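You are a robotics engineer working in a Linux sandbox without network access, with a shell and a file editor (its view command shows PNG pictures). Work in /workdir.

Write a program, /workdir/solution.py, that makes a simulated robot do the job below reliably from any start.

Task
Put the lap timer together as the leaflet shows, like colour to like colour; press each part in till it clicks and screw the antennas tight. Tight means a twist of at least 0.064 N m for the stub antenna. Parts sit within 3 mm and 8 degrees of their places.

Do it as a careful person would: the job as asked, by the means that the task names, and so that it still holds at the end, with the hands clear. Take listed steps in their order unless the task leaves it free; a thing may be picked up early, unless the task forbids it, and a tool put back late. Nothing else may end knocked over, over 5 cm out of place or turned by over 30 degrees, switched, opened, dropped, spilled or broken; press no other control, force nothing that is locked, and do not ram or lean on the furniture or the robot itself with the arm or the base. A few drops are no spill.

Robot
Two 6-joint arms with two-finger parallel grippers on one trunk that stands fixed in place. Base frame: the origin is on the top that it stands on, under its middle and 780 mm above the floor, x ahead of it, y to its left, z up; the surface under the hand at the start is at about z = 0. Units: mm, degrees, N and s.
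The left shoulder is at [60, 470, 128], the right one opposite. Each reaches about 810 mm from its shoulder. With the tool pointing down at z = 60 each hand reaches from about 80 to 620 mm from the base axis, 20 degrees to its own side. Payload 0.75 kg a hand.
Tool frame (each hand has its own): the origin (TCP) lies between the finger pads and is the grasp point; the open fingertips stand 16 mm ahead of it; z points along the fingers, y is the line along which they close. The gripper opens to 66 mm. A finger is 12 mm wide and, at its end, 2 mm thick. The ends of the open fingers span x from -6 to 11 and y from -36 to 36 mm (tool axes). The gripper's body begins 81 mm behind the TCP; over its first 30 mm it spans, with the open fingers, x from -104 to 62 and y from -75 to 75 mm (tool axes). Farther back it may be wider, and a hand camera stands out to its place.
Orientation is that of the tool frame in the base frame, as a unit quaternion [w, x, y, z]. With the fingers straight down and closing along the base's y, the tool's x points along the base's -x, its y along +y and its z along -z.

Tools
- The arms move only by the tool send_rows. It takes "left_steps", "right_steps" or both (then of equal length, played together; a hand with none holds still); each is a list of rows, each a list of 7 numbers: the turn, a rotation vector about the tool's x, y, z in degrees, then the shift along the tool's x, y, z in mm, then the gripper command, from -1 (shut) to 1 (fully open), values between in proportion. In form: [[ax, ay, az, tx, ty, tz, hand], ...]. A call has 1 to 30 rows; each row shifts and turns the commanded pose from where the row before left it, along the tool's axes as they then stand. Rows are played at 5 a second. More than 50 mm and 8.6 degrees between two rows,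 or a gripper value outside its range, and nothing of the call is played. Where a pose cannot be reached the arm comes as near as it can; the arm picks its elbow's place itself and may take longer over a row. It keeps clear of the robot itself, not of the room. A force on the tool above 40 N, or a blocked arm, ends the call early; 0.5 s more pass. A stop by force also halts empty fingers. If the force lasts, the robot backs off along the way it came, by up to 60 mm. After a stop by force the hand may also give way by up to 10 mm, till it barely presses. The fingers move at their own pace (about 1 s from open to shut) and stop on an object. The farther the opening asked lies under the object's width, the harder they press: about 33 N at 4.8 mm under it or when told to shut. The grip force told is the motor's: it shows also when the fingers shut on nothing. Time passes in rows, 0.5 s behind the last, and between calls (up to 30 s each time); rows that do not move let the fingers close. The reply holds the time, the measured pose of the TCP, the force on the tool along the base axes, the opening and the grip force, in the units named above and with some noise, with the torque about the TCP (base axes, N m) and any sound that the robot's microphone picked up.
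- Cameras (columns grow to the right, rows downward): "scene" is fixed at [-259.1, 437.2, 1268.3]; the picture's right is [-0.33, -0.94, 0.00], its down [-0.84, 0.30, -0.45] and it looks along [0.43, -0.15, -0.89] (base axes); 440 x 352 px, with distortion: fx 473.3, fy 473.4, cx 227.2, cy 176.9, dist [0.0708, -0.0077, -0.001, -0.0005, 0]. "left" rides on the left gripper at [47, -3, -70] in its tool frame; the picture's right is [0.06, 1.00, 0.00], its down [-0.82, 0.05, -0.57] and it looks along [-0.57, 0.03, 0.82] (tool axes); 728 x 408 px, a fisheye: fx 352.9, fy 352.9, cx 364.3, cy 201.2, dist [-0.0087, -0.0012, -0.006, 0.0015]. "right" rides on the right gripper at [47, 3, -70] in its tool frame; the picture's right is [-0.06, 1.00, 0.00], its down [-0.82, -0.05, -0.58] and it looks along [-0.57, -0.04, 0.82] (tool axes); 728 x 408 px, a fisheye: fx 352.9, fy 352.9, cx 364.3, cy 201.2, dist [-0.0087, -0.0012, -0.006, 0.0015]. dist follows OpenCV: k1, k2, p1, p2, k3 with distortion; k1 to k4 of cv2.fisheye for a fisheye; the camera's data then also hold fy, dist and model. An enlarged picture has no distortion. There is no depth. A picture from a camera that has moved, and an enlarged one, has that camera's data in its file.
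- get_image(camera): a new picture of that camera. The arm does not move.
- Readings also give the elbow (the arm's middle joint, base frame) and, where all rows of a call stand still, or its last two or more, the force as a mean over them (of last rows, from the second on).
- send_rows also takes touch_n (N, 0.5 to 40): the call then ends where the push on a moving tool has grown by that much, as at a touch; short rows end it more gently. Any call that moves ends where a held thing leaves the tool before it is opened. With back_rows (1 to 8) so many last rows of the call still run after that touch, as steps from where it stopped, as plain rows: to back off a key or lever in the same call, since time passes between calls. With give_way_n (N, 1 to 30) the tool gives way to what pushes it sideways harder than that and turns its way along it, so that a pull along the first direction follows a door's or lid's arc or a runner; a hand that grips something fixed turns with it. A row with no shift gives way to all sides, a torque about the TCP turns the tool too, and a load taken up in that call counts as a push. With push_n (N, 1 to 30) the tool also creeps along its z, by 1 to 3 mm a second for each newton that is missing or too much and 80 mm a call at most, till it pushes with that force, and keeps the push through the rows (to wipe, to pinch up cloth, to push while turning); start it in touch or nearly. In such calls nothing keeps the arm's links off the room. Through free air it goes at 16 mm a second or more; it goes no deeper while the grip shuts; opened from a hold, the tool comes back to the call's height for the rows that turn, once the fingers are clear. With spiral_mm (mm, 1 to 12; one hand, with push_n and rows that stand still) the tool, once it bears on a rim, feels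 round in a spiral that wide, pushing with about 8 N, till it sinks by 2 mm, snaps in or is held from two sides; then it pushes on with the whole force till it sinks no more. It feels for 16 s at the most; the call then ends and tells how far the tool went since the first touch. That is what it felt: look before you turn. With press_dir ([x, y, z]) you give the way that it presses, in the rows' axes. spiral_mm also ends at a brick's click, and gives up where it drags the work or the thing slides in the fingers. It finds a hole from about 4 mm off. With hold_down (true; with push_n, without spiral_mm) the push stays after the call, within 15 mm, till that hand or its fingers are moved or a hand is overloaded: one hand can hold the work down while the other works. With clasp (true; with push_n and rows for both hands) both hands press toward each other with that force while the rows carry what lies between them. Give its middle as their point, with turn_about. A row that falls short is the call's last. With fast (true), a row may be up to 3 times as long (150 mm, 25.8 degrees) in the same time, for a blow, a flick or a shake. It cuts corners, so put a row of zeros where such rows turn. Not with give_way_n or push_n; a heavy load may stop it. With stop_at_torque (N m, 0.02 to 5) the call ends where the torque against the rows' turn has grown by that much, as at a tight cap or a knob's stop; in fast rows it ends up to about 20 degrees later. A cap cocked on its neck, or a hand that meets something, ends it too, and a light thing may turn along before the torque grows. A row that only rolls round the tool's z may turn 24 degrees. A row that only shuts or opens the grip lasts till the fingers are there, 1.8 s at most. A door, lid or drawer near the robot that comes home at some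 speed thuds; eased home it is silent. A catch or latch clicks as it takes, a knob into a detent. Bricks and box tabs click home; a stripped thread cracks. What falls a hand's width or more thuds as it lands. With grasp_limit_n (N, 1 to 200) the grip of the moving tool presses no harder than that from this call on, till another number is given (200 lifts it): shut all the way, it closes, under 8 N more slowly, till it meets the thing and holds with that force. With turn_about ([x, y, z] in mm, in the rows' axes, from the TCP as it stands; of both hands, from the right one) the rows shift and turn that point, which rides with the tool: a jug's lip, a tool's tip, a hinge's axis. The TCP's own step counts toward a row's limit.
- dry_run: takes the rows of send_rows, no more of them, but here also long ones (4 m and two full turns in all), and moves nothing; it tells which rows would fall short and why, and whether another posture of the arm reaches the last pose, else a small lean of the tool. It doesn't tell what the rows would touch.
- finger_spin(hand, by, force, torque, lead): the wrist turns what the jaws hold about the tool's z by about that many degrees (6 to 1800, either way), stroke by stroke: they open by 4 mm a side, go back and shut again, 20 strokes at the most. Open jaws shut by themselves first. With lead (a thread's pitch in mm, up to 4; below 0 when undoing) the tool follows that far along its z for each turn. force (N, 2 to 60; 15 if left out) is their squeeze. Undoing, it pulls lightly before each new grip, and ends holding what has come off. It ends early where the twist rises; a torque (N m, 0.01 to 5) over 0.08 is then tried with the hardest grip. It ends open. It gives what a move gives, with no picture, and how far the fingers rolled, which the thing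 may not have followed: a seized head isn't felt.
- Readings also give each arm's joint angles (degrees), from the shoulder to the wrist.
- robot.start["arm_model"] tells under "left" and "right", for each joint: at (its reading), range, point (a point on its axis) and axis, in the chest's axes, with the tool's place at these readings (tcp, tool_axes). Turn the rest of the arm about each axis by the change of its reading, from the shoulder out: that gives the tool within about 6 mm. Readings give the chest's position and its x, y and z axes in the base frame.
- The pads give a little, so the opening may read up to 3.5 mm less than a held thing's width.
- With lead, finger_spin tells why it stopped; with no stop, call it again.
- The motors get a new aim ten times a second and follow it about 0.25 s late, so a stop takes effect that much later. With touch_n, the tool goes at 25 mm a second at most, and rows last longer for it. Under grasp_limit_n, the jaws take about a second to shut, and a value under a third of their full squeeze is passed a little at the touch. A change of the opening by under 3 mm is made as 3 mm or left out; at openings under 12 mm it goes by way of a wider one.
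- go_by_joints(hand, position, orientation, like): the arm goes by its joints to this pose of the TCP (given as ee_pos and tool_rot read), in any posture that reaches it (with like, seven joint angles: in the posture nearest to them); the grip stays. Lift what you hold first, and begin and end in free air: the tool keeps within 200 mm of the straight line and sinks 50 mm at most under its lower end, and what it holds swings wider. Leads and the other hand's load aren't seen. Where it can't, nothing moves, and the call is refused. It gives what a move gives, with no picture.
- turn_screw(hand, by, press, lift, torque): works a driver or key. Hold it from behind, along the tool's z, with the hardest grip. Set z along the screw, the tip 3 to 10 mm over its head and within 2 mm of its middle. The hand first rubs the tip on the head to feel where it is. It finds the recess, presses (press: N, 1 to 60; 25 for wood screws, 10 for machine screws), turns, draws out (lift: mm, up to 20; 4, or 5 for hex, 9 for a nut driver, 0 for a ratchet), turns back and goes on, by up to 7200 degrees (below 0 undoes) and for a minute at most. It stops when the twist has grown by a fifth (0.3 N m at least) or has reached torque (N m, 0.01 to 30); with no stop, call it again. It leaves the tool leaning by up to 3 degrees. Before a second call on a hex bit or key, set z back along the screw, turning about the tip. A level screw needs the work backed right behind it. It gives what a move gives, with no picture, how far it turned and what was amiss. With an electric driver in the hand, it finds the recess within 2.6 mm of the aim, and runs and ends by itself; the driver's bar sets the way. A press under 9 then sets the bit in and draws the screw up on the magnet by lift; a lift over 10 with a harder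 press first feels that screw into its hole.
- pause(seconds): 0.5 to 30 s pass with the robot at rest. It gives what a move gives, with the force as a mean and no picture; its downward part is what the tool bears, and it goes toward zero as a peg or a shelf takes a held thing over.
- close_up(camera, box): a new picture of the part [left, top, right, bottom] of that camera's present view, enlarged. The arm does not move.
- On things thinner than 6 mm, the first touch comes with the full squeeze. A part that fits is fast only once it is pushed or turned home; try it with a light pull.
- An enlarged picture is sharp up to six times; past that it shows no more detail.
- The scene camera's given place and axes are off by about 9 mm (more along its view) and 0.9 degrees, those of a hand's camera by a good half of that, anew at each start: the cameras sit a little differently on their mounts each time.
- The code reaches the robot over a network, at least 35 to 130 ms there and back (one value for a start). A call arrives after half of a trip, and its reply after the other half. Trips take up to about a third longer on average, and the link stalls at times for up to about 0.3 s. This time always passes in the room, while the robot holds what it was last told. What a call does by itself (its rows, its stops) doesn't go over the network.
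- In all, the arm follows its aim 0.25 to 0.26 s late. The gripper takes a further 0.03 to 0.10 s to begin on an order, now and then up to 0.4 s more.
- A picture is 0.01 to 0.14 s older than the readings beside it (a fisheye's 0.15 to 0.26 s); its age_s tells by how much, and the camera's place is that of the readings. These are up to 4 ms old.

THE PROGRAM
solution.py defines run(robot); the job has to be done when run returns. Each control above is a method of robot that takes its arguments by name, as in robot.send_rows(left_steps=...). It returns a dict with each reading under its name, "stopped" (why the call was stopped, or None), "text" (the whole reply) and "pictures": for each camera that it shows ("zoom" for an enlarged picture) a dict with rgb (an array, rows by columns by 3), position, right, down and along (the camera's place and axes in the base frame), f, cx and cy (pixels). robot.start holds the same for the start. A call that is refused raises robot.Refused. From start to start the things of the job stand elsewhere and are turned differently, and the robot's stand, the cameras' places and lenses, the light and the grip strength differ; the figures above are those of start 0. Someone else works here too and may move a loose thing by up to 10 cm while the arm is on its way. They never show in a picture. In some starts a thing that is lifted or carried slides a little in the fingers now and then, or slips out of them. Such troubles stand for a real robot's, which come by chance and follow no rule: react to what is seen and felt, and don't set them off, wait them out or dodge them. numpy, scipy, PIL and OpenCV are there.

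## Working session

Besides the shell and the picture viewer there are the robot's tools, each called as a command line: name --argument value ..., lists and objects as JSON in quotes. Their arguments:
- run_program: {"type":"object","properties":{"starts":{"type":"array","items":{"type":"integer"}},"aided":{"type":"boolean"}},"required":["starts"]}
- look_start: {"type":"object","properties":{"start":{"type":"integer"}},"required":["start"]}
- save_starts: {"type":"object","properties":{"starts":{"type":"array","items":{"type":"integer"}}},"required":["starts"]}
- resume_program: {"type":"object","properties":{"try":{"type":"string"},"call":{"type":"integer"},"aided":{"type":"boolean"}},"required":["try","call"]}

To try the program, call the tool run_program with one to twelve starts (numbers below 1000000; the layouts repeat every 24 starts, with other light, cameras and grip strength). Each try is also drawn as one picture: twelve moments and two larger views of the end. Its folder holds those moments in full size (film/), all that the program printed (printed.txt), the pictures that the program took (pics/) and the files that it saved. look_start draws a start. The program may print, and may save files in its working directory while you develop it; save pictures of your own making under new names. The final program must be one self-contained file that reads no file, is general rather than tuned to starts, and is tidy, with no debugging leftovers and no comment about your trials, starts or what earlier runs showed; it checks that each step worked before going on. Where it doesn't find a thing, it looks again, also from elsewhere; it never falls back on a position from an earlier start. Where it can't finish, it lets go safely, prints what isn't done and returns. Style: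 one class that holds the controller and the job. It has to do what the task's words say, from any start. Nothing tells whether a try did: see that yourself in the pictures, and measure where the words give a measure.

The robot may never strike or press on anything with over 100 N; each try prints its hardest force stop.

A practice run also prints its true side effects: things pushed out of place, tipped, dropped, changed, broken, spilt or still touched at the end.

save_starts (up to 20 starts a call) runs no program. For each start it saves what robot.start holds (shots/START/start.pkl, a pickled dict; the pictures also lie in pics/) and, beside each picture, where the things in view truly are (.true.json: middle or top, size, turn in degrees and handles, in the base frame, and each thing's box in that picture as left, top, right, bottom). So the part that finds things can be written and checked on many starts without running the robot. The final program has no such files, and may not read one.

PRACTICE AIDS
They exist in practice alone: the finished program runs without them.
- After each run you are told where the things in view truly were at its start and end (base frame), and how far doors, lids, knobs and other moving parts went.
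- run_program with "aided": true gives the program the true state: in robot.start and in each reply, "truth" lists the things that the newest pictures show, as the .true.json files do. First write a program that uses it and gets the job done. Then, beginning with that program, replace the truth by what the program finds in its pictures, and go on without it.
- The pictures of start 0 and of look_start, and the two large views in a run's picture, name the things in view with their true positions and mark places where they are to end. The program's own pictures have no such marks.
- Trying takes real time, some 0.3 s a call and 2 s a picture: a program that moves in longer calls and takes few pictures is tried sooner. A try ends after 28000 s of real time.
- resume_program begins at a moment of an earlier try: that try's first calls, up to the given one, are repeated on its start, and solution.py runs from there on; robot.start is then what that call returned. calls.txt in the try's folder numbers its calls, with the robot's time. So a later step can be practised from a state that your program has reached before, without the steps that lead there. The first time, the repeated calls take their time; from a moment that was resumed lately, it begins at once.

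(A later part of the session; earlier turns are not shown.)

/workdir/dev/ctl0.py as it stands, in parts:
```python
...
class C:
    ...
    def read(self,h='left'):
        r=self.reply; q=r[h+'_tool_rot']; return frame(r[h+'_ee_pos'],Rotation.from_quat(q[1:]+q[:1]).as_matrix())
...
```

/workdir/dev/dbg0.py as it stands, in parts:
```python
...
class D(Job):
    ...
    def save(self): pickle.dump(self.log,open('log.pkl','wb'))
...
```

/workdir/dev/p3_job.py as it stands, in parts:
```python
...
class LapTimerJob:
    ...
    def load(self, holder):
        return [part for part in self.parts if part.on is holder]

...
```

```bash
cd /workdir; python3 - <<'E'
import json,glob,os
import numpy as np
fs=sorted(glob.glob('runs/065_start180/pics/*.json'))
print(open(fs[50]).read()[:700])
calls={int(l.split()[0]):l.split()[1] for l in open('runs/065_start180/calls.txt')}
for f in fs:
    d=json.load(open(f))
    print(os.path.basename(f), np.round(d.get('position',[0,0,0]),0), np.round(d.get('along',[0,0,0]),2))
E
```

```text
{"position": [235.5, 323.8, 119.5], "right": [-0.0383, 0.9992, 0.0037], "down": [0.7657, 0.0269, 0.6426], "along": [0.642, 0.0274, -0.7662], "f": 525.6, "cx": 364.6, "cy": 390.9, "age_s": 0.216}
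000_left.json [348. 346. 303.] [ 0.56  0.04 -0.83]
000_right.json [ 349. -467.  305.] [ 0.56 -0.03 -0.83]
000_scene.json [-280. -887.  998.] [ 0.47  0.66 -0.59]
003_zoom.json [339. 401. 330.] [ 0.42  0.04 -0.91]
004_zoom.json [339. 401. 330.] [ 0.42  0.03 -0.91]
007_zoom.json [193. 164. 316.] [ 0.39  0.08 -0.92]
009_zoom.json [317.  85. 319.] [ 0.45  0.07 -0.89]
011_zoom.json [354. 123. 290.] [ 0.76  0.06 -0.65]
014_zoom.json [148.  66. 159.] [ 0.62 -0.   -0.79]
016_zoom.json [148.  75. 124.] [ 0.6  -0.01 -0.8 ]
025_zoom.json [148.  74. 100.] [ 0.59 -0.01 -0.81]
028_zoom.json [148.  76. 100.] [ 0.59 -0.02 -0.81]
035_zoom.json [278. 341. 144.] [ 0.56  0.07 -0.82]
038_zoom.json [277. 346. 125.] [ 0.59  0.08 -0.81]
040_zoom.json [278. 346. 119.] [ 0.58  0.08 -0.81]
046_zoom.json [278. 346. 111.] [ 0.58  0.08 -0.81]
054_zoom.json [277. 346. 152.] [ 0.58  0.08 -0.81]
058_zoom.json [159. 167. 155.] [ 0.6  -0.02 -0.8 ]
061_zoom.json [164. 176. 123.] [ 0.59 -0.03 -0.81]
065_zoom.json [162. 177.  99.] [ 0.58 -0.03 -0.81]
073_zoom.json [276. 315. 145.] [ 0.58  0.06 -0.81]
076_zoom.json [277. 309. 128.] [ 0.59  0.07 -0.81]
078_zoom.json [277. 307. 119.] [ 0.58  0.08 -0.81]
087_zoom.json [278. 308. 111.] [ 0.58  0.08 -0.81]
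094_zoom.json [276. 308. 152.] [ 0.59  0.08 -0.81]
099_zoom.json [168.  37. 162.] [ 0.42 -0.01 -0.91]
101_zoom.json [161.  40. 129.] [ 0.41 -0.01 -0.91]
105_zoom.json [154.  40. 105.] [ 0.41 -0.   -0.91]
112_zoom.json [294. 274. 151.] [ 0.39  0.06 -0.92]
115_zoom.json [288. 277. 137.] [ 0.41  0.04 -0.91]
117_zoom.json [288. 275. 130.] [ 0.41  0.04 -0.91]
124_zoom.json [287. 276. 120.] [ 0.41  0.04 -0.91]
127_zoom.json [287. 276. 117.] [ 0.41  0.04 -0.91]
133_zoom.json [281. 275. 138.] [ 0.58  0.06 -0.81]
138_zoom.json [287. 276. 164.] [ 0.61  0.05 -0.79]
140_zoom.json [154. 136. 160.] [ 0.61 -0.05 -0.79]
142_zoom.json [158. 135. 124.] [ 0.59 -0.05 -0.81]
146_zoom.json [158. 138.  98.] [ 0.58 -0.05 -0.81]
149_zoom.json [157. 138.  99.] [ 0.59 -0.06 -0.81]
156_zoom.json [277. 238. 147.] [ 0.58  0.05 -0.81]
158_zoom.json [278. 235. 127.] [ 0.59  0.07 -0.8 ]
161_zoom.json [277. 235. 120.] [ 0.59  0.07 -0.8 ]
166_zoom.json [278. 234. 113.] [ 0.58  0.06 -0.81]
168_zoom.json [278. 234. 112.] [ 0.58  0.06 -0.81]
175_zoom.json [276. 235. 155.] [ 0.58  0.08 -0.81]
179_zoom.json [207. 146. 155.] [ 0.59 -0.05 -0.8 ]
182_zoom.json [207. 148. 122.] [ 0.59 -0.05 -0.8 ]
187_zoom.json [206. 148.  96.] [ 0.59 -0.04 -0.81]
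194_zoom.json [245. 324. 140.] [ 0.58  0.05 -0.81]
197_zoom.json [236. 324. 127.] [ 0.65  0.02 -0.76]
200_zoom.json [236. 324. 120.] [ 0.64  0.03 -0.77]
208_zoom.json [237. 325. 110.] [ 0.64  0.02 -0.77]
212_zoom.json [236. 324. 102.] [ 0.64  0.02 -0.76]
217_zoom.json [250. 320. 135.] [ 0.57  0.06 -0.82]
229_zoom.json [239. 326. 160.] [ 0.63  0.02 -0.78]
232_zoom.json [238. 327. 123.] [ 0.61  0.02 -0.79]
241_zoom.json [238. 327. 102.] [ 0.61  0.03 -0.79]
244_zoom.json [238. 328. 104.] [ 0.62  0.01 -0.78]
251_zoom.json [249. 321. 148.] [ 0.57  0.05 -0.82]
253_zoom.json [202. 325. 109.] [ 0.81  0.03 -0.59]
255_zoom.json [204. 324. 102.] [ 0.81  0.02 -0.58]
264_zoom.json [204. 324.  94.] [ 0.81  0.01 -0.59]
270_zoom.json [188. 327. 133.] [ 0.82 -0.   -0.57]
276_zoom.json [440. 117. 154.] [ 0.22 -0.61 -0.76]
277_zoom.json [440. 117. 154.] [ 0.22 -0.61 -0.76]
280_zoom.json [430.  40. 120.] [ 0.75  0.08 -0.66]
282_zoom.json [440.  49.  99.] [ 0.75  0.08 -0.65]
291_zoom.json [444.  50.  70.] [ 0.75  0.07 -0.65]
297_zoom.json [444.  50.  70.] [ 0.75  0.07 -0.65]
305_zoom.json [213. 195. 126.] [ 0.66 -0.35 -0.66]
307_zoom.json [218. 273. 122.] [ 0.65 -0.35 -0.68]
309_zoom.json [220. 272. 100.] [ 0.63 -0.36 -0.69]
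311_zoom.json [220. 273.  92.] [ 0.63 -0.37 -0.69]
314_zoom.json [221. 271.  86.] [ 0.63 -0.39 -0.67]
323_zoom.json [219. 272.  84.] [ 0.63 -0.38 -0.68]
329_zoom.json [215. 273.  80.] [ 0.66 -0.38 -0.65]
336_zoom.json [207. 193. 120.] [ 0.67 -0.39 -0.64]
340_zoom.json [216. 265. 117.] [ 0.57 -0.33 -0.75]
342_zoom.json [217. 268. 102.] [ 0.57 -0.34 -0.75]
344_zoom.json [215. 267.  93.] [ 0.57 -0.35 -0.74]
351_zoom.json [201. 174. 126.] [ 0.65 -0.19 -0.73]
354_zoom.json [212. 255. 117.] [ 0.65 -0.18 -0.74]
356_zoom.json [211. 257. 100.] [ 0.64 -0.18 -0.75]
358_zoom.json [211. 257.  94.] [ 0.65 -0.18 -0.74]
366_zoom.json [131. 305. 116.] [ 0.34 -0.56 -0.75]
374_zoom.json [139. 299. 172.] [ 0.29 -0.48 -0.83]
375_zoom.json [139. 299. 172.] [ 0.29 -0.48 -0.83]
379_zoom.json [140. 300. 134.] [ 0.33 -0.46 -0.83]
381_zoom.json [138. 300. 102.] [ 0.33 -0.46 -0.83]
384_zoom.json [138. 300.  80.] [ 0.33 -0.46 -0.83]
390_zoom.json [212. 176. 138.] [ 0.56 -0.15 -0.81]
393_zoom.json [214. 254. 126.] [ 0.59 -0.13 -0.8 ]
395_zoom.json [214. 254. 111.] [ 0.59 -0.14 -0.8 ]
397_zoom.json [213. 253. 103.] [ 0.59 -0.13 -0.8 ]
405_zoom.json [214. 254.  96.] [ 0.59 -0.14 -0.79]
408_zoom.json [213. 254.  94.] [ 0.58 -0.13 -0.8 ]
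411_zoom.json [212. 255.  91.] [ 0.59 -0.14 -0.8 ]
416_zoom.json [220. 258. 126.] [ 0.55 -0.16 -0.82]
420_zoom.json [219. 258. 151.] [ 0.57 -0.17 -0.81]
422_zoom.json [292. 176. 181.] [ 0.   -0.55 -0.83]
423_zoom.json [292. 176. 181.] [ 0.   -0.55 -0.83]
427_zoom.json [301. 173. 144.] [-0.04 -0.52 -0.85]
429_zoom.json [301. 175. 116.] [-0.04 -0.5  -0.86]
436_zoom.json [302. 174.  96.] [-0.04 -0.51 -0.86]
440_zoom.json [290.  92. 173.] [ 0.12  0.61 -0.79]
441_zoom.json [290.  92. 174.] [ 0.12  0.61 -0.79]
444_zoom.json [288. 100. 140.] [ 0.1   0.63 -0.77]
446_zoom.json [288. 102. 109.] [ 0.09  0.61 -0.79]
451_zoom.json [288. 101.  91.] [ 0.1   0.6  -0.79]
455_zoom.json [278. 184. 178.] [ 0.06 -0.55 -0.84]
456_zoom.json [278. 184. 178.] [ 0.06 -0.55 -0.84]
459_zoom.json [296.  90. 138.] [ 0.1   0.62 -0.78]
461_zoom.json [287. 104. 108.] [ 0.1   0.62 -0.78]
468_zoom.json [288. 102.  90.] [ 0.1   0.61 -0.79]
473_zoom.json [298. 183. 176.] [-0.06 -0.52 -0.85]
474_zoom.json [298. 183. 176.] [-0.06 -0.52 -0.85]
477_zoom.json [306. 202. 134.] [-0.09 -0.68 -0.73]
479_zoom.json [304. 196. 103.] [-0.09 -0.68 -0.73]
484_zoom.json [304. 191.  85.] [-0.09 -0.69 -0.71]
488_zoom.json [294.  94. 180.] [ 0.11  0.58 -0.8 ]
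489_zoom.json [294.  94. 180.] [ 0.11  0.58 -0.8 ]
492_zoom.json [299. 184. 140.] [-0.06 -0.5  -0.86]
494_zoom.json [302. 177. 114.] [-0.05 -0.51 -0.86]
501_zoom.json [302. 176.  96.] [-0.05 -0.51 -0.86]
505_zoom.json [282.  64. 167.] [ 0.15  0.75 -0.65]
506_zoom.json [282.  63. 167.] [ 0.15  0.75 -0.65]
509_zoom.json [298. 185. 147.] [-0.03 -0.5  -0.87]
511_zoom.json [302. 176. 121.] [-0.03 -0.5  -0.86]
517_zoom.json [302. 176.  96.] [-0.05 -0.51 -0.86]
522_zoom.json [291.  93. 173.] [ 0.12  0.61 -0.79]
523_zoom.json [291.  93. 173.] [ 0.12  0.6  -0.79]
526_zoom.json [295. 184. 146.] [-0.04 -0.51 -0.86]
528_zoom.json [298. 177. 115.] [-0.05 -0.5  -0.86]
533_zoom.json [299. 178.  96.] [-0.05 -0.52 -0.86]
537_zoom.json [283.  64. 168.] [ 0.15  0.74 -0.65]
538_zoom.json [283.  64. 168.] [ 0.15  0.74 -0.65]
541_zoom.json [296. 187. 148.] [-0.04 -0.5  -0.86]
543_zoom.json [300. 177. 119.] [-0.03 -0.52 -0.86]
549_zoom.json [301. 176.  96.] [-0.04 -0.51 -0.86]
553_zoom.json [290.  90. 173.] [ 0.12  0.61 -0.78]
554_zoom.json [290.  90. 173.] [ 0.12  0.61 -0.78]
557_zoom.json [295. 185. 146.] [-0.04 -0.51 -0.86]
559_zoom.json [297. 178. 114.] [-0.05 -0.52 -0.86]
563_zoom.json [297. 178.  96.] [-0.04 -0.52 -0.85]
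567_zoom.json [293. 132. 180.] [-0.05 -0.52 -0.85]
568_zoom.json [293. 132. 180.] [-0.05 -0.52 -0.85]
572_zoom.json [280. 139. 145.] [ 0.02 -0.55 -0.84]
574_zoom.json [285. 133. 115.] [ 0.03 -0.51 -0.86]
581_zoom.json [288. 133.  96.] [ 0.02 -0.51 -0.86]
585_zoom.json [248.  97. 180.] [ 0.59 -0.03 -0.81]
586_zoom.json [248.  97. 180.] [ 0.59 -0.03 -0.81]
589_zoom.json [308. 180. 146.] [-0.04 -0.49 -0.87]
591_zoom.json [309. 176. 115.] [-0.07 -0.51 -0.86]
596_zoom.json [307. 176.  95.] [-0.07 -0.52 -0.85]
600_zoom.json [294. 133. 180.] [-0.07 -0.52 -0.85]
601_zoom.json [294. 133. 180.] [-0.07 -0.52 -0.85]
605_zoom.json [283. 136. 146.] [ 0.02 -0.55 -0.84]
607_zoom.json [287. 132. 113.] [ 0.03 -0.5  -0.87]
612_zoom.json [290. 131.  96.] [ 0.03 -0.51 -0.86]
616_zoom.json [252.  95. 184.] [ 0.6  -0.03 -0.8 ]
617_zoom.json [252.  95. 184.] [ 0.6  -0.03 -0.8 ]
620_zoom.json [300. 135. 146.] [-0.04 -0.5  -0.87]
622_zoom.json [297. 130. 114.] [-0.06 -0.48 -0.87]
629_zoom.json [297. 131.  97.] [-0.05 -0.49 -0.87]
633_zoom.json [296. 132. 178.] [-0.06 -0.5  -0.86]
634_zoom.json [296. 132. 179.] [-0.06 -0.5  -0.86]
638_zoom.json [297. 122. 149.] [-0.07 -0.52 -0.85]
640_zoom.json [296. 129. 115.] [-0.05 -0.47 -0.88]
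644_zoom.json [298. 131.  97.] [-0.06 -0.48 -0.87]
648_zoom.json [277. 132. 176.] [ 0.02 -0.52 -0.85]
649_zoom.json [277. 132. 176.] [ 0.02 -0.52 -0.85]
652_zoom.json [256. 101. 144.] [ 0.59 -0.04 -0.81]
654_zoom.json [255. 108. 112.] [ 0.59 -0.04 -0.8 ]
658_zoom.json [255. 106.  91.] [ 0.59 -0.05 -0.8 ]
```

```bash
cd /workdir; python3 - <<'E'
from PIL import Image, ImageDraw
ids=[329,344,358,366,374,384,411,416,422,429,436,451,484,581,596,658]
W,H=400,300
im=Image.new('RGB',(W*4,H*4))
for k,i in enumerate(ids):
    a=Image.open(f'runs/065_start180/pics/{i:03d}_zoom.png').convert('RGB')
    a.thumbnail((W,H))
    ImageDraw.Draw(a).text((4,4),str(i),fill=(255,255,0))
    im.paste(a,((k%4)*W,(k//4)*H))
im.save('dev/m180.png')
E
```

```text
(no output)
```

View /workdir/dev/m180.png

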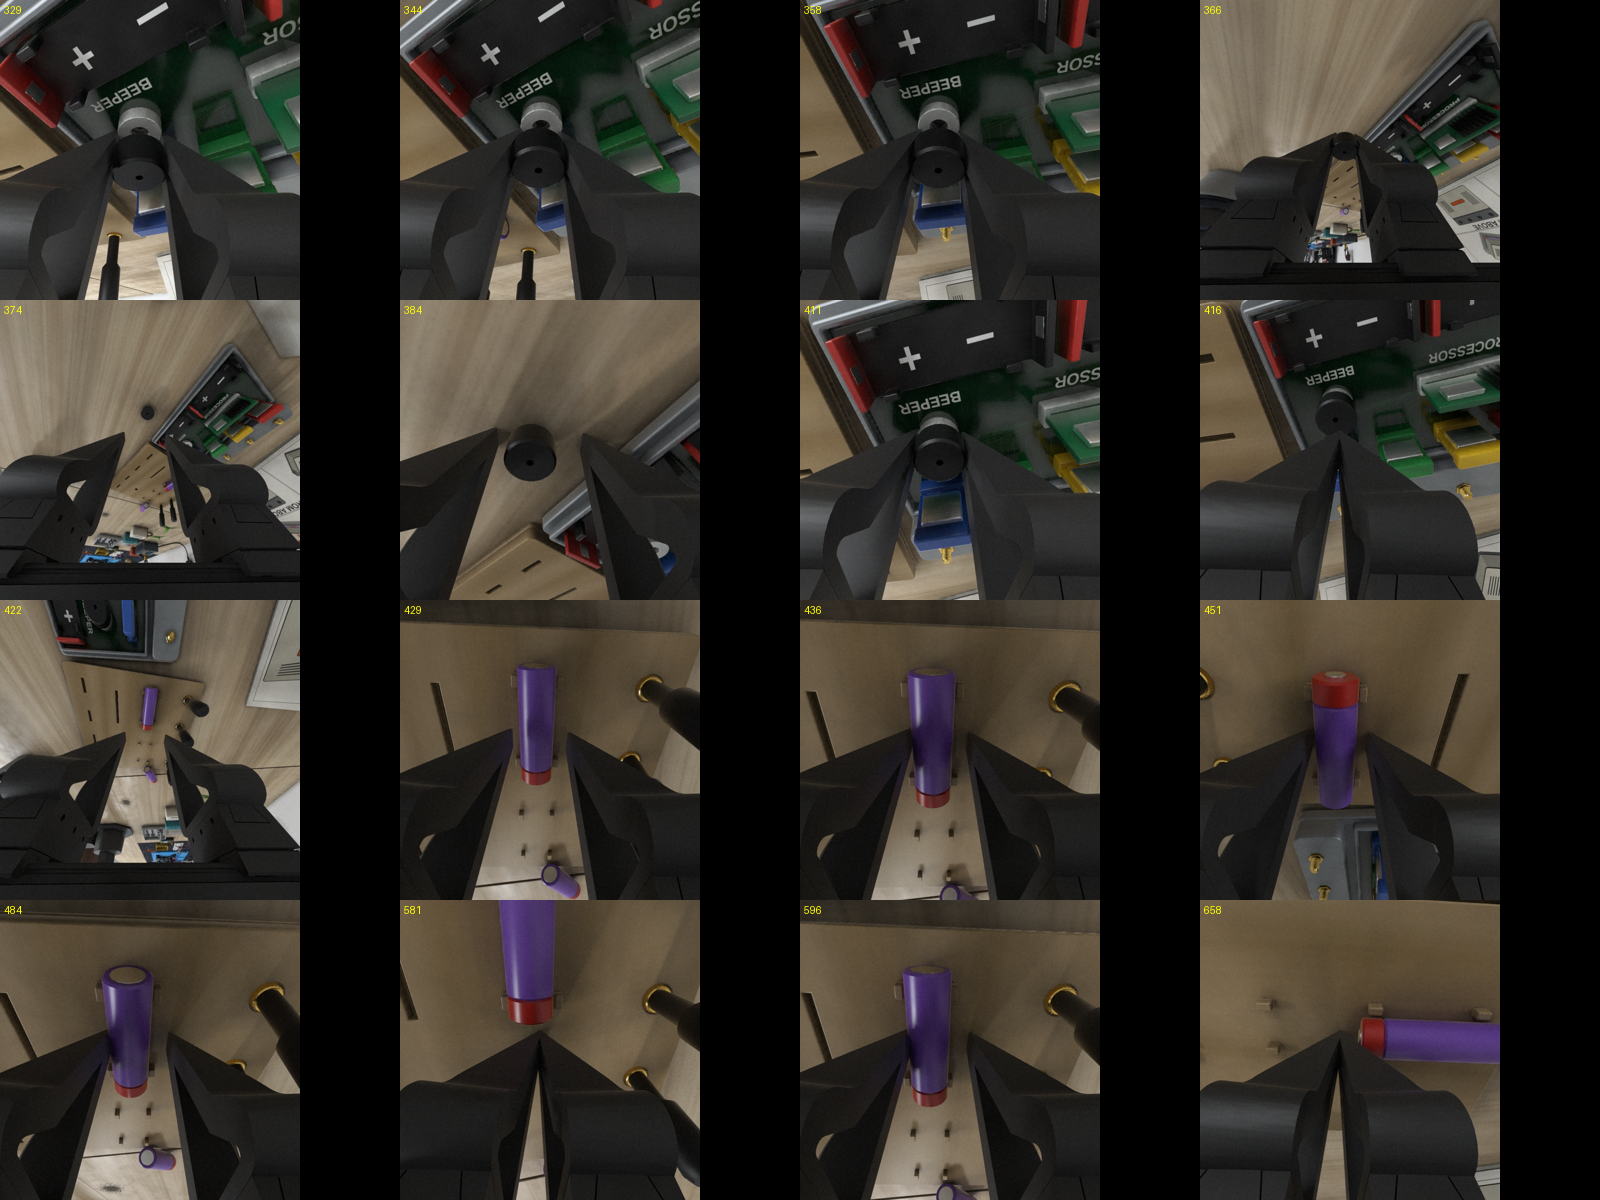

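```bash
cd /workdir; grep -n "def " solution.py | sed -n 1,200p | tr '\n' ' ' | cut -c1-5000; echo; sed -n '/^def rested/,/^def [a-z_]*(/p' solution.py; sed -n '/def survey/,/def choose/p' solution.py | head -150; sed -n 1306,1360p solution.py
```

```text
29:def frame(position=(0, 0, 0), turn=(0, 0, 0)): 38:def twist(pose): 43:def apply(pose, points): 47:def unit(vectors): 51:def angle(first, second): 55:def wrap(degrees): 59:def spin(degrees): 63:def lifted(pose, height): 67:def backed(pose, distance): 71:def gap(goal, pose): 76:def shifted(pose, change): 81:def leaning(pose): 88:def plumb(axis): 93:def heading(pose): 98:def on_desk(pose): 102:def leeway(pose, pivot, deviations): 110:def block(x, y, size_x, size_y, bottom, top, corner=0.0, bevel=0.0): 119:def lathe(x, y, profile, sides=24): 125:def moved(solids, pose): 129:def shape(solids): 150:def skin(model): 152:    def thinned(points, pitch): 161:def clearance(model, points): 166:def cast(model, pose, rays): 180:def camera_pose(picture): 185:def white_balance(rgb): 193:def make_view(picture, gain): 200:def project(view, points): 204:def rays_of(view, pixels): 209:def sample(image, pixels, border=cv2.BORDER_REPLICATE): 214:def blobs(view, colour): 232:def paleness(view): 238:def outline(view, model, pose, others, count=500): 274:def response(change, step): 282:def match(view, marks, pixels, span): 297:def best_shift(view, marks, pixels, span): 311:def slopes(view, pose, points): 321:def fit(view, model, guess, spread, others=(), search=0, spans=(12, 8, 5, 3, 3, 3)): 353:def merit(found): 368:def finger_solids(width): 378:def hand_points(width): 384:def thing(name, solids, keys=(), rests=(((0, 0, 0), 360),), **details): 393:    def resting(turn): 407:def rested(part, pose): 417:def fallen(part, pose): 422:def grips(pinch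, size, depth, opening, yaw=0, pitches=PITCHES, shifts=(0,), rolls=(0,), along=1.0, cost=0.0): 424:    def tool(flip, pitch, shift, roll): 433:def lying_grips(height, size, depth, opening, yaw=0): 439:def timer_base(): 468:def parts_rack(): 475:def leaflet(): 481:def wall(): 485:def robot_body(x, y): 492:def keep_out(x, y): 497:def card(colour): 508:def processor(): 518:def beeper(): 533:def cell(y): 550:def hood(): 563:def antenna(y, rack_y): 593:    def __init__(self, robot): 612:    def use(self, side): 623:    def take_readings(self, reply): 627:    def reading(self, side): 631:    def bearing(self, pose): 634:    def reaches(self, spot): 637:    def inward(self): 641:    def levelled(self, pose, sign=1): 647:    def tool(self): 650:    def jacobian(self): 660:    def line(self, start, goal, step): 672:    def rows(self, poses): 676:    def still(self, count): 679:    def send(self, rows, **options): 689:    def within_reach(self, pose): 698:    def move(self, goal, step=40, hold=1, touching=False): 715:    def bears(self): 718:    def settle(self, goal, within): 725:    def set_grip(self, width, force=200): 729:    def check_grip(self): 739:    def pose_of(self, item): 745:    def put(self, item, pose, on=None): 750:    def lose(self, item): 756:    def at_seat(self, part, pose): 759:    def load(self, holder): 762:    def whole(self, item): 767:    def known(self, *but): 773:    def posture(self, poses): 790:    def crowding(self, poses, width, room, load=(), but=(), sag=0.0): 792:        def penalty(intrusion): 815:    def burden(self): 818:    def travel(self, goal): 820:        def raised(pose, height): 842:    def look(self, box=NEAR): 850:    def calibrate_mount(self): 860:    def backdrop(self, view, item): 864:    def refit(self, view, part, pose, spread, search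): 872:    def red_at_red_end(self, view, part, pose): 888:    def vent_on_top(self, view, pose): 901:    def right_way_round(self, view, part, pose): 907:    def recall_level(self): 909:        def distance(level): 918:    def level_on(self, view, holder, seen): 929:    def locate(self, view, holder, search): 931:        def refit(doubt, shift, search, height=0): 952:    def confirm(self, view, holder, search): 964:    def guesses(self, view, item): 1001:    def surprise(self, item, pose): 1011:    def seek(self, view, item): 1013:        def refine(pose, others, spans, rough=False): 1037:    def spot(self, view, item): 1048:    def add_pale_face(self, views, item, pale, wood, xs, ys, yaws): 1059:    def map_room(self, views): 1070:    def overview(self): 1078:    def survey(self): 1091:    def find(self, item): 1110:    def hardship(self, part, tools, width, limit=np.inf): 1124:    def easiest(self, part, tools, width, limit=np.inf): 1128:    def seating(self, part, grip, limit): 1133:    def free_spots(self, part): 1153:    def places(self, part): 1175:    def laying(self, part, grip, width, places, limit=np.inf): 1186:    def borne(self, part): 1196:    def choose_shove(self, part, best): 1217:    def choose_grip(self, part): 1249:    def sight(self, part, search): 1254:        def refit(pose, deviations, search): 1276:    def reach_round(self, part, grip): 1294:    def approach(self, part): 1299:        def hover(): 1320:    def pick(self, part): 1344:    def check_hold(self, view): 1346:        def refit(deviations, drop=0, swing=0, search=0): 1365:    def let_go(self, part): 1370:    def set_down(self): 1386:   

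def rested(part, pose):
    """The pose of a part; where it cannot rock, a tilt near that of one of its rests is taken to be just that."""
    tilt = angle(pose[:3, 2], UP)
    change = min((angle(rest[:3, 2], UP) - tilt for rest, _ in part.rests), key=abs)
    if part.rock > 1 or abs(change) > 8:
        return pose
    middle = apply(pose, part.keys[0][1])
    return frame(middle, change * unit(np.cross(UP, pose[:3, 2]))) @ frame(-middle) @ pose


def fallen(part, pose):
    def survey(self):
        views, calibrated = [], False
        for pose in SURVEY:
            self.move(pose)
            calibrated = calibrated or self.calibrate_mount()
            views.append(self.overview())
        self.map_room(views)
        for part in self.parts:
            if part.missing:
                score, pose = max((self.seek(view, part) for view in views), key=lambda result: result[0])
                if score > 0.55:
                    self.put(part, on_desk(pose) if part is self.hood else pose)

    def find(self, item):
        """Look for a thing around the place where it was last seen, then all over the desk."""
        last = item.last_seen
        places = [(*last[:2, 3], yaw) for yaw in (0, 70, -70)] if last is not None and self.reaches(last[:, 3]) else []
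        places += [(x, y, 0) for x, y in LOOKOUTS[self.side]]
        if not self.held:
            self.grip = 1.0
        for x, y, yaw in places:
            poses = [backed(frame((x, y, 0), (a, b, 0)) @ spin(yaw + turn) @ DOWN, 200)
                     for a, b, turn in product((0, -15, 15, 30), (0, -15, 15, -30, 30), (0, -35))]
            slant = [0.01 * angle(pose[:3, 2], -UP) ** 2 for pose in poses]
            self.travel(poses[np.argmin(self.crowding(poses, 66, 18, self.burden()) + slant)])
            view = self.overview()
            if not item.missing or item.cradle is not None and self.spot(self.look(), item) or self.spot(view, item):
                return
        raise RuntimeError(f"the {item.name} was not found")

    # Taking parts

    def hardship(self, part, tools, width, limit=np.inf):
        """A cost for each tool pose at a part or its place: slant, lack of room there and on the way in, old misses."""
        tools = np.array(tools)
        slant = angle(tools[:, :3, 2], -UP)
        costs = 0.03 * slant ** 2 + np.where(slant > 56, np.inf, 0) + 0.02 * angle(tools[:, :3, 0], self.read[:3, 0])
        for old in part.tried:
            change = np.abs(tools - old)
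            costs += 60 * ((norm(change[:, :3, 3], axis=1) < 10) & (change[:, :3, :3].max((1, 2)) < 0.2))
        for back, room, share in ((0, 5, 1), (25, 7, 0.3), (55, 10, 0.2)):
            hopeful = costs < limit
            if hopeful.any():
                costs[hopeful] += share * self.crowding(backed(tools[hopeful], back), width, room, but=[part])
        return costs

    def easiest(self, part, tools, width, limit=np.inf):
        costs = self.hardship(part, tools, width, limit)
        return costs.min(), costs.argmin()

    def seating(self, part, grip, limit):
        """The cost of bringing a part to its seat with a grip; none for the right arm, which only lays parts aside."""
        seats = [self.base.pose @ part.seat @ turn @ grip.shut for turn in part.turns]
        return self.easiest(part, seats, grip.size + 5, limit)[0] if self.side == "left" else 0.0

    def free_spots(self, part):
        """A few places in easy reach of the left arm that have most room for a part and the hand; the best comes first.

        A flat part may also be laid on the hood, from where a slanted hand can take it without touching the desk.
        """
        radius = max(norm(apply(rest, part.model.points)[:, :2], axis=1).max() for rest, _ in part.rests)
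        disc = skin(shape([(lathe(0, 0, [(radius, 20), (radius, 22)], 12), "black", 0)]))
        tools = np.array([frame((x, y, 30)) @ DOWN for x, y in product(range(160, 471, 15), range(-110, 561, 15))])
        stretch = np.abs(norm(tools[:, :2, 3] - np.abs(self.shoulder[:2]), axis=1) - 300)
        costs = sum(self.crowding(tools @ spin(yaw), 40, 25, disc, [part]) for yaw in (0, 90)) + 0.005 * stretch ** 2
        spots = []
        for index in np.argsort(costs):
            place = tools[index, :3, 3] * (1, 1, 0)
            apart = all(norm(place - spot[:3, 3]) > 60 for spot in spots)
            if apart and len(spots) < 6 and costs[index] < costs.min() + 150:
                spots.append(frame(place))
        if part.axis is None and part is not self.hood and self.hood.pose is not None:
            spots += [frame(apply(self.pose_of(self.hood), (x, y, 46.5))) for x, y in product((-28, 28), (-56, 56))]
        return spots

    def places(self, part):
        """Poses in which to lay a part aside, each with the cost of taking it from there to its seat; the best first.

        Where no grip does that at one go, the more upright pose is better, with the top away from the shoulder.
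        """
        spots, places = self.free_spots(part), []
        ways = [(grip.cost + self.seating(part, grip, CRAMPED - grip.cost), grip)
                for grip in part.grips if grip.cost < CRAMPED]
        ways = sorted((way for way in ways if way[0] < CRAMPED), key=lambda way: way[0])
        for rest, span in part.rests:
            ranks, yaws = np.array(list(product(range(len(spots)), range(0, span, 30)))).T
            poses = np.array([spots[rank] @ spin(self.bearing(spots[rank]) + yaw) @ rest
                              for rank, yaw in zip(ranks, yaws)])
            costs = CRAMPED + (angle(rest[:3, 2], UP) / 16) ** 3 + 0.5 * np.abs(wrap(yaws))
            for (cost, grip), turn in product(ways, part.turns):
                limits = np.minimum(costs - 25, costs.min() + 40) - cost
                if limits.max() > 0:
                    taking = self.hardship(part, poses @ turn @ grip.open, grip.opening, limits)
                    costs = np.where(taking < limits, cost + taking, costs)
            places += zip(costs + 10 * ranks, poses)
        return sorted(places, key=lambda place: place[0])

    def laying(self, part, grip, width, places, limit=np.inf):
        """The best way to lay a part that is held so in one of some places: its cost and the tool's pose."""
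        best = limit, None
        for onward, pose in places:
            if onward < best[0]:
                tools = pose @ part.turns @ grip
                cost, index = self.easiest(part, tools, width, best[0] - onward)
                if cost + onward < best[0]:
                    best = cost + onward, tools[index]
        return best

    def borne(self, part):
        """A part's pose as seen, raised as far as it seems sunk into the desk or, if fallen, into another thing."""
        pose = self.pose_of(part)
        pose = lifted(pose, max(0.0, -apply(pose, part.model.points)[:, 2].min()))
        for height in range(9 * fallen(part, pose)):
            points = apply(lifted(pose, height), part.model.points)
            if all(clearance(o.model, apply(inv(self.pose_of(o)), points)).min() > -0.5 for o in self.known(part)):
                return lifted(pose, height)
        return pose

    def choose_shove(self, part, best):
            part.on.pose = part.on.seen_close
        grip = hover()
        for _ in range(0 if part.on else 3):
            self.lose(part)
            views = self.overview(), self.look()
            if not any(self.spot(view, part) for view in views[::-1]):
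                if not fallen(part, part.last_seen):
                    raise RuntimeError(f"the {part.name} is not where it was")
                self.put(part, part.last_seen)
            grip = hover()
            if norm(gap(part.pose, part.last_seen)[:3]) < 30:
                break
        return grip

    def pick(self, part):
        grip = self.approach(part)
        if part.on is None:
            self.move(backed(part.pose @ grip.open, 55), 12)
        self.sight(part, 70)
        self.reach_round(part, grip.open)
        if not grip.opening:
            for pose in self.line(self.pose_of(part) @ grip.open, grip.shove @ self.pose_of(part) @ grip.open, 5)[1:]:
                self.move(pose)
            self.put(part, grip.shove @ self.pose_of(part))
            self.move(backed(self.tool, 50))
            return
        self.set_grip(0)
        if abs(self.width + 1.3 - part.size) > 3:
            self.set_grip(grip.opening)
            raise RuntimeError(f"the fingers missed the {part.name}")
        miss = twist(inv(self.tool) @ self.pose_of(part) @ grip.open)
        self.hold = frame((miss[0], 0, miss[2]), (0, miss[4], 0)) @ inv(grip.shut)
        self.put(part, self.tool @ self.hold, self.hand)
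        part.offered = 0
        self.move(lifted(self.tool, 25), 8, 0)
        if grip.detour:
            self.set_down()

    def check_hold(self, view):
        """Measure how the part sits in the fingers. A slide is believed where it fits the picture clearly better."""
        def refit(deviations, drop=0, swing=0, search=0):
            slide = frame(drop * self.tool[2, :3] * (-1, 0, -1))
            hold = slide @ PINCH @ frame(turn=(0, swing, 0)) @ inv(PINCH) @ self.hold
            return self.refit(view, part, self.tool @ hold, leeway(hold, PINCH, deviations), search)

        part = self.held
        found = refit(SNUG)
        if found.count < 40:
            part.pose = self.hold
            return True
        for enough, margin, deviations, *starts in SLIDES:
            if found.score < enough:
                best = max((refit(deviations, *start) for start in product(*starts)), key=merit)
                if best.score > 0.5 and merit(best) > margin * merit(found):
                    found, self.hold = best, inv(self.tool) @ best.pose
```

```bash
cd /workdir; sed -n 384,420p solution.py; sed -n 466,474p solution.py; sed -n 533,549p solution.py; sed -n 905,1047p solution.py; sed -n 1059,1077p solution.py; sed -n 1196,1236p solution.py
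```

```text
def thing(name, solids, keys=(), rests=(((0, 0, 0), 360),), **details):
    """A thing with its pose on what carries it (on; None is the desk).

    keys are the colour, middle and area of patches to spot it by. rests are the turns in which it can lie, each with
    the span of headings that look different; it may rock by some degrees from them. A round thing has an axis.
    berth is the extra room that the hand leaves to a thing whose place is only roughly known.
    A part is looked at from its stations and then goes in along its path, shifted by one of its aims; these count
    from the mouth of its seat, which lies by entry above the seat.
    """
    def resting(turn):
        points = apply(frame(turn=turn), model.points)
        return frame(-points.min(0) - np.ptp(points, axis=0) * (0.5, 0.5, 0), turn)

    model = shape(solids)
    rests = [(resting(turn), span) for turn, span in rests]
    usual = dict(name=name, model=model, keys=list(keys), rests=rests, rock=4, axis=None, berth=0, cradle=None,
                 pose=None, on=None, missing=True, last_seen=None, seen_close=None,
                 tried=[], laid=0, offered=0, done=False,
                 box=NEAR, stations=((0, 0, 30), (0, 0, 14), (0, 0, 7)), path=(frame((0, 0, 1.5)), frame((0, 0, -3.5))),
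                 aims=AIMS, slop=2.5, feet=[(0, 0, 0)], threaded=False)
    return SimpleNamespace(**{**usual, **details}, size=details["grips"][0].size if "grips" in details else 0)


def rested(part, pose):
    """The pose of a part; where it cannot rock, a tilt near that of one of its rests is taken to be just that."""
    tilt = angle(pose[:3, 2], UP)
    change = min((angle(rest[:3, 2], UP) - tilt for rest, _ in part.rests), key=abs)
    if part.rock > 1 or abs(change) > 8:
        return pose
    middle = apply(pose, part.keys[0][1])
    return frame(middle, change * unit(np.cross(UP, pose[:3, 2]))) @ frame(-middle) @ pose


def fallen(part, pose):
    """Whether a part that stands in the rack at first has fallen over."""
    return part.cradle is not None and angle(pose[:3, 2], UP) > 35



def parts_rack():
    holes = [lathe(79.5, y, [(6.9, 13.98), (6.9, 14.02)]) for _, y in POSTS] + [block(-32, 42, 4, 54, 13.98, 14.02)]
    holes += [block(-79, y, 4, 19.3, 13.98, 14.02) for y in RACK_SLOTS.values()]
    board = block(0, 0, 199.7, 189.8, 0, 14, 6, 0.8)
    return thing("rack", [(board, "rack", 0.2)] + [(hole, "hole", 0.6) for hole in holes])


def cell(y):
    """A cell has its origin in its middle, and its red end towards -y. It is slid in aslant, against the black plate.

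    Where it lies close beside something, one finger grazes it on the way down.
    """
    solids = moved([(lathe(0, 0, [(9, -22.3), (9, 31.8), (8.3, 32.5)]), "purple", 1),
                    (lathe(0, 0, [(8.2, -32.5), (9.1, -31.6), (9.1, -22.3)]), "red", 1)], frame(turn=(-90, 0, 0)))
    path = [frame((0, along, height), (tilt, 0, 0))
            for along, height, tilt in ((-2, 5, -8), (-2, -0.5, -8), (4, -0.5, -8), (4, -6, 0))]
    kinds = (11, 40, (0,), 0), (13, 27, (0,), 4), (13, 20, (4, -4), 14)
    ways = [way for at in (0, 13, -13, 25, -25) for depth, opening, shifts, cost in kinds
            for way in grips((0, at, 0), 18, depth, opening, 90, shifts=shifts, cost=cost + 100 * abs(at))]
    return thing("cell", solids, [("purple", (0, 4.5, 0), 1000)], axis=1, path=path, feet=[(0, -32, 0), (0, 32, 0)],
                 turns=[frame(turn=(0, a, 0)) for a in range(-40, 41, 8)], grips=ways,
                 seat=frame((-51.5, y, 23.55)), entry=14, push=26)


        return part.name != "beeper" or self.vent_on_top(view, pose)

    def recall_level(self):
        """Take the lean and height last seen from about this pose; gives how many degrees that may be off."""
        def distance(level):
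            return norm(level[0][:3, 3] - self.read[:3, 3]) + 0.6 * angle(level[0][:3, 0], self.read[:3, 0])

        if not self.levels:
            return 4.0
        level = min(reversed(self.levels), key=lambda level: distance(level) // 60)
        self.lean, self.rise = level[1:]
        return 0.4 + 0.008 * distance(level)

    def level_on(self, view, holder, seen):
        """Take the pose in which the camera sees the base or the rack. They stand level, which levels the readings."""
        self.lean = self.lean - apply(spin(-self.bearing(self.read)), plumb((self.tool @ self.mount @ seen)[:3, 2]))
        self.rise -= (self.tool @ self.mount @ seen)[2, 3]
        self.levels.append((self.read, self.lean, self.rise))
        view.camera = self.tool @ self.mount
        pose = view.camera @ seen
        self.put(holder, on_desk(pose))
        if holder.seen_close is None or norm(pose[:2, 3] - self.tool[:2, 3]) < 130:
            holder.seen_close = holder.pose

    def locate(self, view, holder, search):
        """Refresh the pose of the base or the rack; gives how well the picture agrees, 1 where it hardly shows them."""
        def refit(doubt, shift, search, height=0):
            spread = leeway(holder.pose, frame(self.tool[:3, 3]), doubt * np.array([0, 0, 2, 1, 1, 0]))
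            spread += leeway(holder.pose, holder.pose, (shift, shift, 0.1, 0.05, 0.05, shift / 3))
            return fit(view, model, inv(view.camera) @ lifted(holder.pose, height), spread, backdrop, search)

        doubt = self.recall_level()
        view.camera = self.tool @ self.mount
        model, backdrop = self.whole(holder), self.backdrop(view, holder)
        found = refit(doubt, 15 if search else 2, search)
        if found.count < 30:
            return 1.0
        if found.score < 0.6:
            starts = [(doubt + 1.5, 15, search, height) for height in (-7, 0, 7)] if search else [(doubt, 5, 30)]
            others = [refit(*start) for start in starts]
            found = max([found, *others], key=lambda f: (f.score - 0.08 * (f is not found)) * (f.count >= 30))
        if found.count < 90 and found.score < 0.55:
            return 1.0
        if found.score > 0.4:
            self.level_on(view, holder, found.pose)
        return found.score

    def confirm(self, view, holder, search):
        """Refresh the pose of the base or the rack; tells whether it still stands about where it stood."""
        score = self.locate(view, holder, search)
        if score < (0.55 if search else 0.4):
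            better, pose = self.seek(view, holder)
            if better > max(0.55, score + 0.1):
                if norm(gap(pose, holder.pose)) > 35:
                    return False
                self.level_on(view, holder, inv(view.camera) @ pose)
                return True
        return score > (0.4 if search else 0.25)

    def guesses(self, view, item):
        """Lists of poses to try for a thing.

        They lie around its known pose, stand in the rack's free cradles or in its seat, or put its key patch on a
        patch of that colour that nothing known accounts for.
        """
        if item.pose is not None:
            for steps, yaws in ((range(-24, 25, 6), (0,)), (range(-60, 61, 20), range(-12, 13, 6))):
                yield [item.pose @ frame((x, y, 0), (0, 0, yaw)) for x, y, yaw in product(steps, steps, yaws)]
        elif item.cradle is not None and item.last_seen is not None:
            free = [part.cradle for part in self.parts if part.name == item.name and part.on is not self.rack]
            yield from (leaning(self.rack.pose @ cradle) for cradle in free)
            yield leaning(self.base.pose @ lifted(item.seat, 4))
        loaded = [(colour, apply(part.pose, point), area)
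                  for part in self.load(item) for colour, point, area in part.keys[:1]]
        eye, others = view.camera[:3, 3], self.known(item, *self.load(item))
        for colour, point, area in ([key for key in loaded if key[0] != "black"][:-5:-1] or loaded[-1:]) + item.keys:
            taken = [apply(self.pose_of(o), key[1]) - eye for o in others for key in o.keys if key[0] == colour]
            for middle, pixels in blobs(view, colour):
                ray = rays_of(view, middle)
                way = view.camera[:3, :3] @ ray
                x, y, _ = eye - way * eye[2] / min(way[2], -0.01)
                far = way[2] > -0.3 or norm((x, y) - self.shoulder[:2]) > REACH + 50 or y < -400
                if far or any(norm(np.cross(way, spot)) < 16 for spot in taken):
                    continue
                heights = {o.name: eye[2] + way[2] * cast(o.model, inv(view.camera) @ self.pose_of(o), ray[None])[0][0]
                           for o in others}
                floor = max(0.0, *(heights.pop(name, 0.0) for name in ("base", "rack", "hood")))
                size = pixels * ((floor - eye[2]) / way[2] / view.f) ** 2 * ray[2] ** 3 / area
                if max(heights.get(o.name, 0) for o in self.room) > 25 or not 0.2 < size < 3:
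                    continue
                for rest, span in item.rests:
                    poses = [lifted(spin(yaw) @ rest, floor) for yaw in range(0, span, 12)]
                    spots = [apply(pose, point) for pose in poses]
                    yield [frame(eye + way * (spot[2] - eye[2]) / way[2] - spot) @ pose
                           for pose, spot in zip(poses, spots)]

    def surprise(self, item, pose):
        """How much a match counts less for being far off, newly upside down, or on a seat, which itself looks alike."""
        if item.pose is not None:
            return min(0.15, 0.004 * max(0.0, norm(gap(pose, item.pose)[:3]) - 18))
        last = item.last_seen
        upturned = 0.2 * (pose[2, 2] < -0.9 and (last is None or last[2, 2] > -0.9))
        if last is None:
            return upturned
        return upturned + min(0.1, 0.001 * norm(gap(pose, last)[:3])) + 0.15 * self.at_seat(item, pose)

    def seek(self, view, item):
        """Search a whole picture for a thing; gives the best score and pose."""
        def refine(pose, others, spans, rough=False):
            loose = fallen(item, pose)
            rock = 12 if loose and not rough else 3
            pivot = frame(apply(pose, item.model.points.mean(0)) if loose else pose[:3, 3])
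            spread, search = leeway(pose, pivot, (8, 8, 4, rock, rock, 6)), int(view.f / 12) * (loose and rough)
            return fit(view, model, inv(view.camera) @ pose, spread, others, search, spans)

        model, backdrop, best = self.whole(item), self.backdrop(view, item), (0.0, None)
        for poses in self.guesses(view, item):
            rough = [refine(pose, backdrop[:1], (int(view.f / (80 if fallen(item, pose) else 25)), 4), True)
                     for pose in poses]
            rough = [found for found in sorted(rough, key=merit)[-10:]
                     if self.right_way_round(view, item, view.camera @ found.pose)]
            for found in rough[-2:]:
                found = refine(view.camera @ found.pose, backdrop, (12, 8, 5, 3, 3, 3))
                pose = rested(item, view.camera @ found.pose)
                unhidden = len(outline(view, model, found.pose, ()).points)
                score = found.score * min(1.0, found.count / (0.6 * unhidden + 10)) - self.surprise(item, pose)
                if score > best[0] and (item.pose is None or abs(heading(pose @ inv(item.pose))) < 30):
                    best = score, pose
            if best[0] > 0.7 and self.load(item):
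                break
        return best

    def spot(self, view, item):
        score, pose = self.seek(view, item)
        if score < (0.55 if item.pose is None else 0.47):
            return False
        if item is self.base or item is self.rack:
            self.level_on(view, item, inv(view.camera) @ pose)
            self.locate(view, item, 0)
        else:
            self.put(item, pose, self.base if self.at_seat(item, pose) else None)
        return True

    def map_room(self, views):
        offsets, along = (5, 12, 25), range(-300, 301, 30)
        face, desk = [(0, y, z) for y in along for z in offsets], [(-x, y, 0) for y in along for x in offsets]
        self.add_pale_face(views, self.wall, face, desk, [350], range(580, 900, 3), range(86, 95))
        face = [(0.506 * z, y, z) for y in np.linspace(-205, 205, 11) for z in (3, 9, 30)]
        desk = [(-x, y, 0) for y in np.linspace(-205, 205, 11) for x in (4, 10, 18)]
        for side, z, offset in product((-1, 1), (4, 25, 50), (5, 14)):
            face.append((0.506 * z, side * (210 - offset), z))
            desk.append((0.506 * z, side * (210 + offset), z))
        self.add_pale_face(views, self.leaflet, face, desk, range(340, 600, 5), range(0, 480, 8), range(-24, 25, 2))

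    def overview(self):
        """A wide picture, levelled on the base and the rack where it shows them."""
        view = self.look(WIDE)
        for holder in (self.base, self.rack):
            if holder.missing or self.locate(view, holder, 25) < 0.4:
                self.spot(view, holder)
        return view

    def choose_shove(self, part, best):
        """A way to push a cell along its length into the open with the shut fingertips, if that beats the best grip."""
        pose = lifted(on_desk(self.pose_of(part)), 9)
        plain = [turn @ grip.open for grip in part.grips if grip.cost < 10 for turn in part.turns]
        for side in (-1, 1):
            ways = np.array([frame((0, -42 * side, -1), (a, b, 0)) @ spin(yaw) @ DOWN @ TIPS
                             for a, b, yaw in product((0, -15, 15), range(-24, 25, 6), range(0, 360, 90))])
            costs = self.crowding(backed(pose @ ways, 35), 0, 5, but=[part]) + 0.03 * angle(ways[:, :3, 2], -UP) ** 2
            for length in range(0, 141, 20):
                shove = frame(side * length * pose[:3, 1])
                costs = np.maximum(costs, self.crowding(shove @ pose @ ways, 0, 5, but=[part]))
                way, core = ways[costs.argmin()], np.linspace((0, -40, 0), (0, 40, 0), 9)
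                end = shove @ pose @ way
                cost = max(costs.min(), self.crowding([end, backed(end, 40)], 0, 5, apply(inv(way), core), [part]).max())
                if cost > best.cost:
                    break
                cost += DETOUR + 0.3 * length + self.easiest(part, shove @ pose @ plain, 40, best.cost - cost)[0]
                if length and cost < best.cost:
                    best = SimpleNamespace(cost=cost, open=way, opening=0, shove=shove)
        return best

    def choose_grip(self, part):
        """The grip that best suits both where a part lies and its seat; where that is poor, one to lay it elsewhere."""
        pose, best = self.borne(part), SimpleNamespace(cost=3000, open=None)
        overlap = apply(inv(self.wall.pose) @ pose, part.model.points)[:, 0].max()
        self.wall.pose = self.wall.pose @ frame((np.clip(overlap, 0, 15), 0, 0))
        for detour in (False, True):
            places = self.places(part) if detour and best.cost > DETOUR else []
            for grip in sorted(part.grips, key=lambda grip: grip.cost):
                cost = DETOUR * max(1, part.laid) ** 2 if detour else grip.cost
                if cost >= best.cost:
                    break
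                tools = [pose @ turn @ grip.open for turn in part.turns]
                taking, index = self.easiest(part, tools, grip.opening, best.cost - cost)
                cost, turn = cost + taking, part.turns[index]
                if cost >= best.cost:
                    continue
                if detour:
                    cost += self.laying(part, grip.shut, grip.size + 6, places, best.cost - cost)[0]
                else:
                    cost += self.seating(part, grip, best.cost - cost)
```

```bash
cd /workdir; python3 - <<'E'
from PIL import Image, ImageDraw
import glob
fs=['000_left','003_zoom','004_zoom','007_zoom','009_zoom','011_zoom']
W,H=620,460
im=Image.new('RGB',(W*3,H*2))
for k,i in enumerate(fs):
    a=Image.open(f'runs/065_start180/pics/{i}.png').convert('RGB')
    a.thumbnail((W,H))
    ImageDraw.Draw(a).text((4,4),str(i),fill=(255,255,0))
    im.paste(a,((k%3)*W,(k//3)*H))
im.save('dev/m180b.png')
E
stat -c '%y %n' runs/065_start*/printed.txt runs/065_start*/solution.py | sort | head -30
```

```text
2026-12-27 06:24:06.041044415 +0000 runs/065_start182/solution.py
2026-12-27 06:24:07.867710807 +0000 runs/065_start175/solution.py
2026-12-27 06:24:08.082678297 +0000 runs/065_start172/solution.py
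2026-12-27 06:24:12.973144435 +0000 runs/065_start174/solution.py
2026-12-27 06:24:28.433737093 +0000 runs/065_start171/solution.py
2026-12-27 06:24:30.717150265 +0000 runs/065_start178/solution.py
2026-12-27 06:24:32.748833503 +0000 runs/065_start180/solution.py
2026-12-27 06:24:36.037346383 +0000 runs/065_start173/solution.py
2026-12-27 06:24:50.994690750 +0000 runs/065_start212/solution.py
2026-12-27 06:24:56.501859658 +0000 runs/065_start181/solution.py
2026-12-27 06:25:16.416753813 +0000 runs/065_start176/solution.py
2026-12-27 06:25:17.209702525 +0000 runs/065_start177/solution.py
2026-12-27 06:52:46.186770835 +0000 runs/065_start180/printed.txt
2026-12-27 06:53:23.694772628 +0000 runs/065_start175/printed.txt
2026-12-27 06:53:30.738772965 +0000 runs/065_start182/printed.txt
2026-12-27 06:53:43.498773575 +0000 runs/065_start173/printed.txt
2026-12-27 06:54:11.114774895 +0000 runs/065_start171/printed.txt
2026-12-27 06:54:31.442775867 +0000 runs/065_start212/printed.txt
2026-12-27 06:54:40.566776303 +0000 runs/065_start177/printed.txt
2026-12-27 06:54:44.302776482 +0000 runs/065_start181/printed.txt
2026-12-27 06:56:10.570780606 +0000 runs/065_start176/printed.txt
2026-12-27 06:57:11.978783542 +0000 runs/065_start178/printed.txt
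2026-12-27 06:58:11.486786387 +0000 runs/065_start172/printed.txt
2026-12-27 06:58:43.430787914 +0000 runs/065_start174/printed.txt
```

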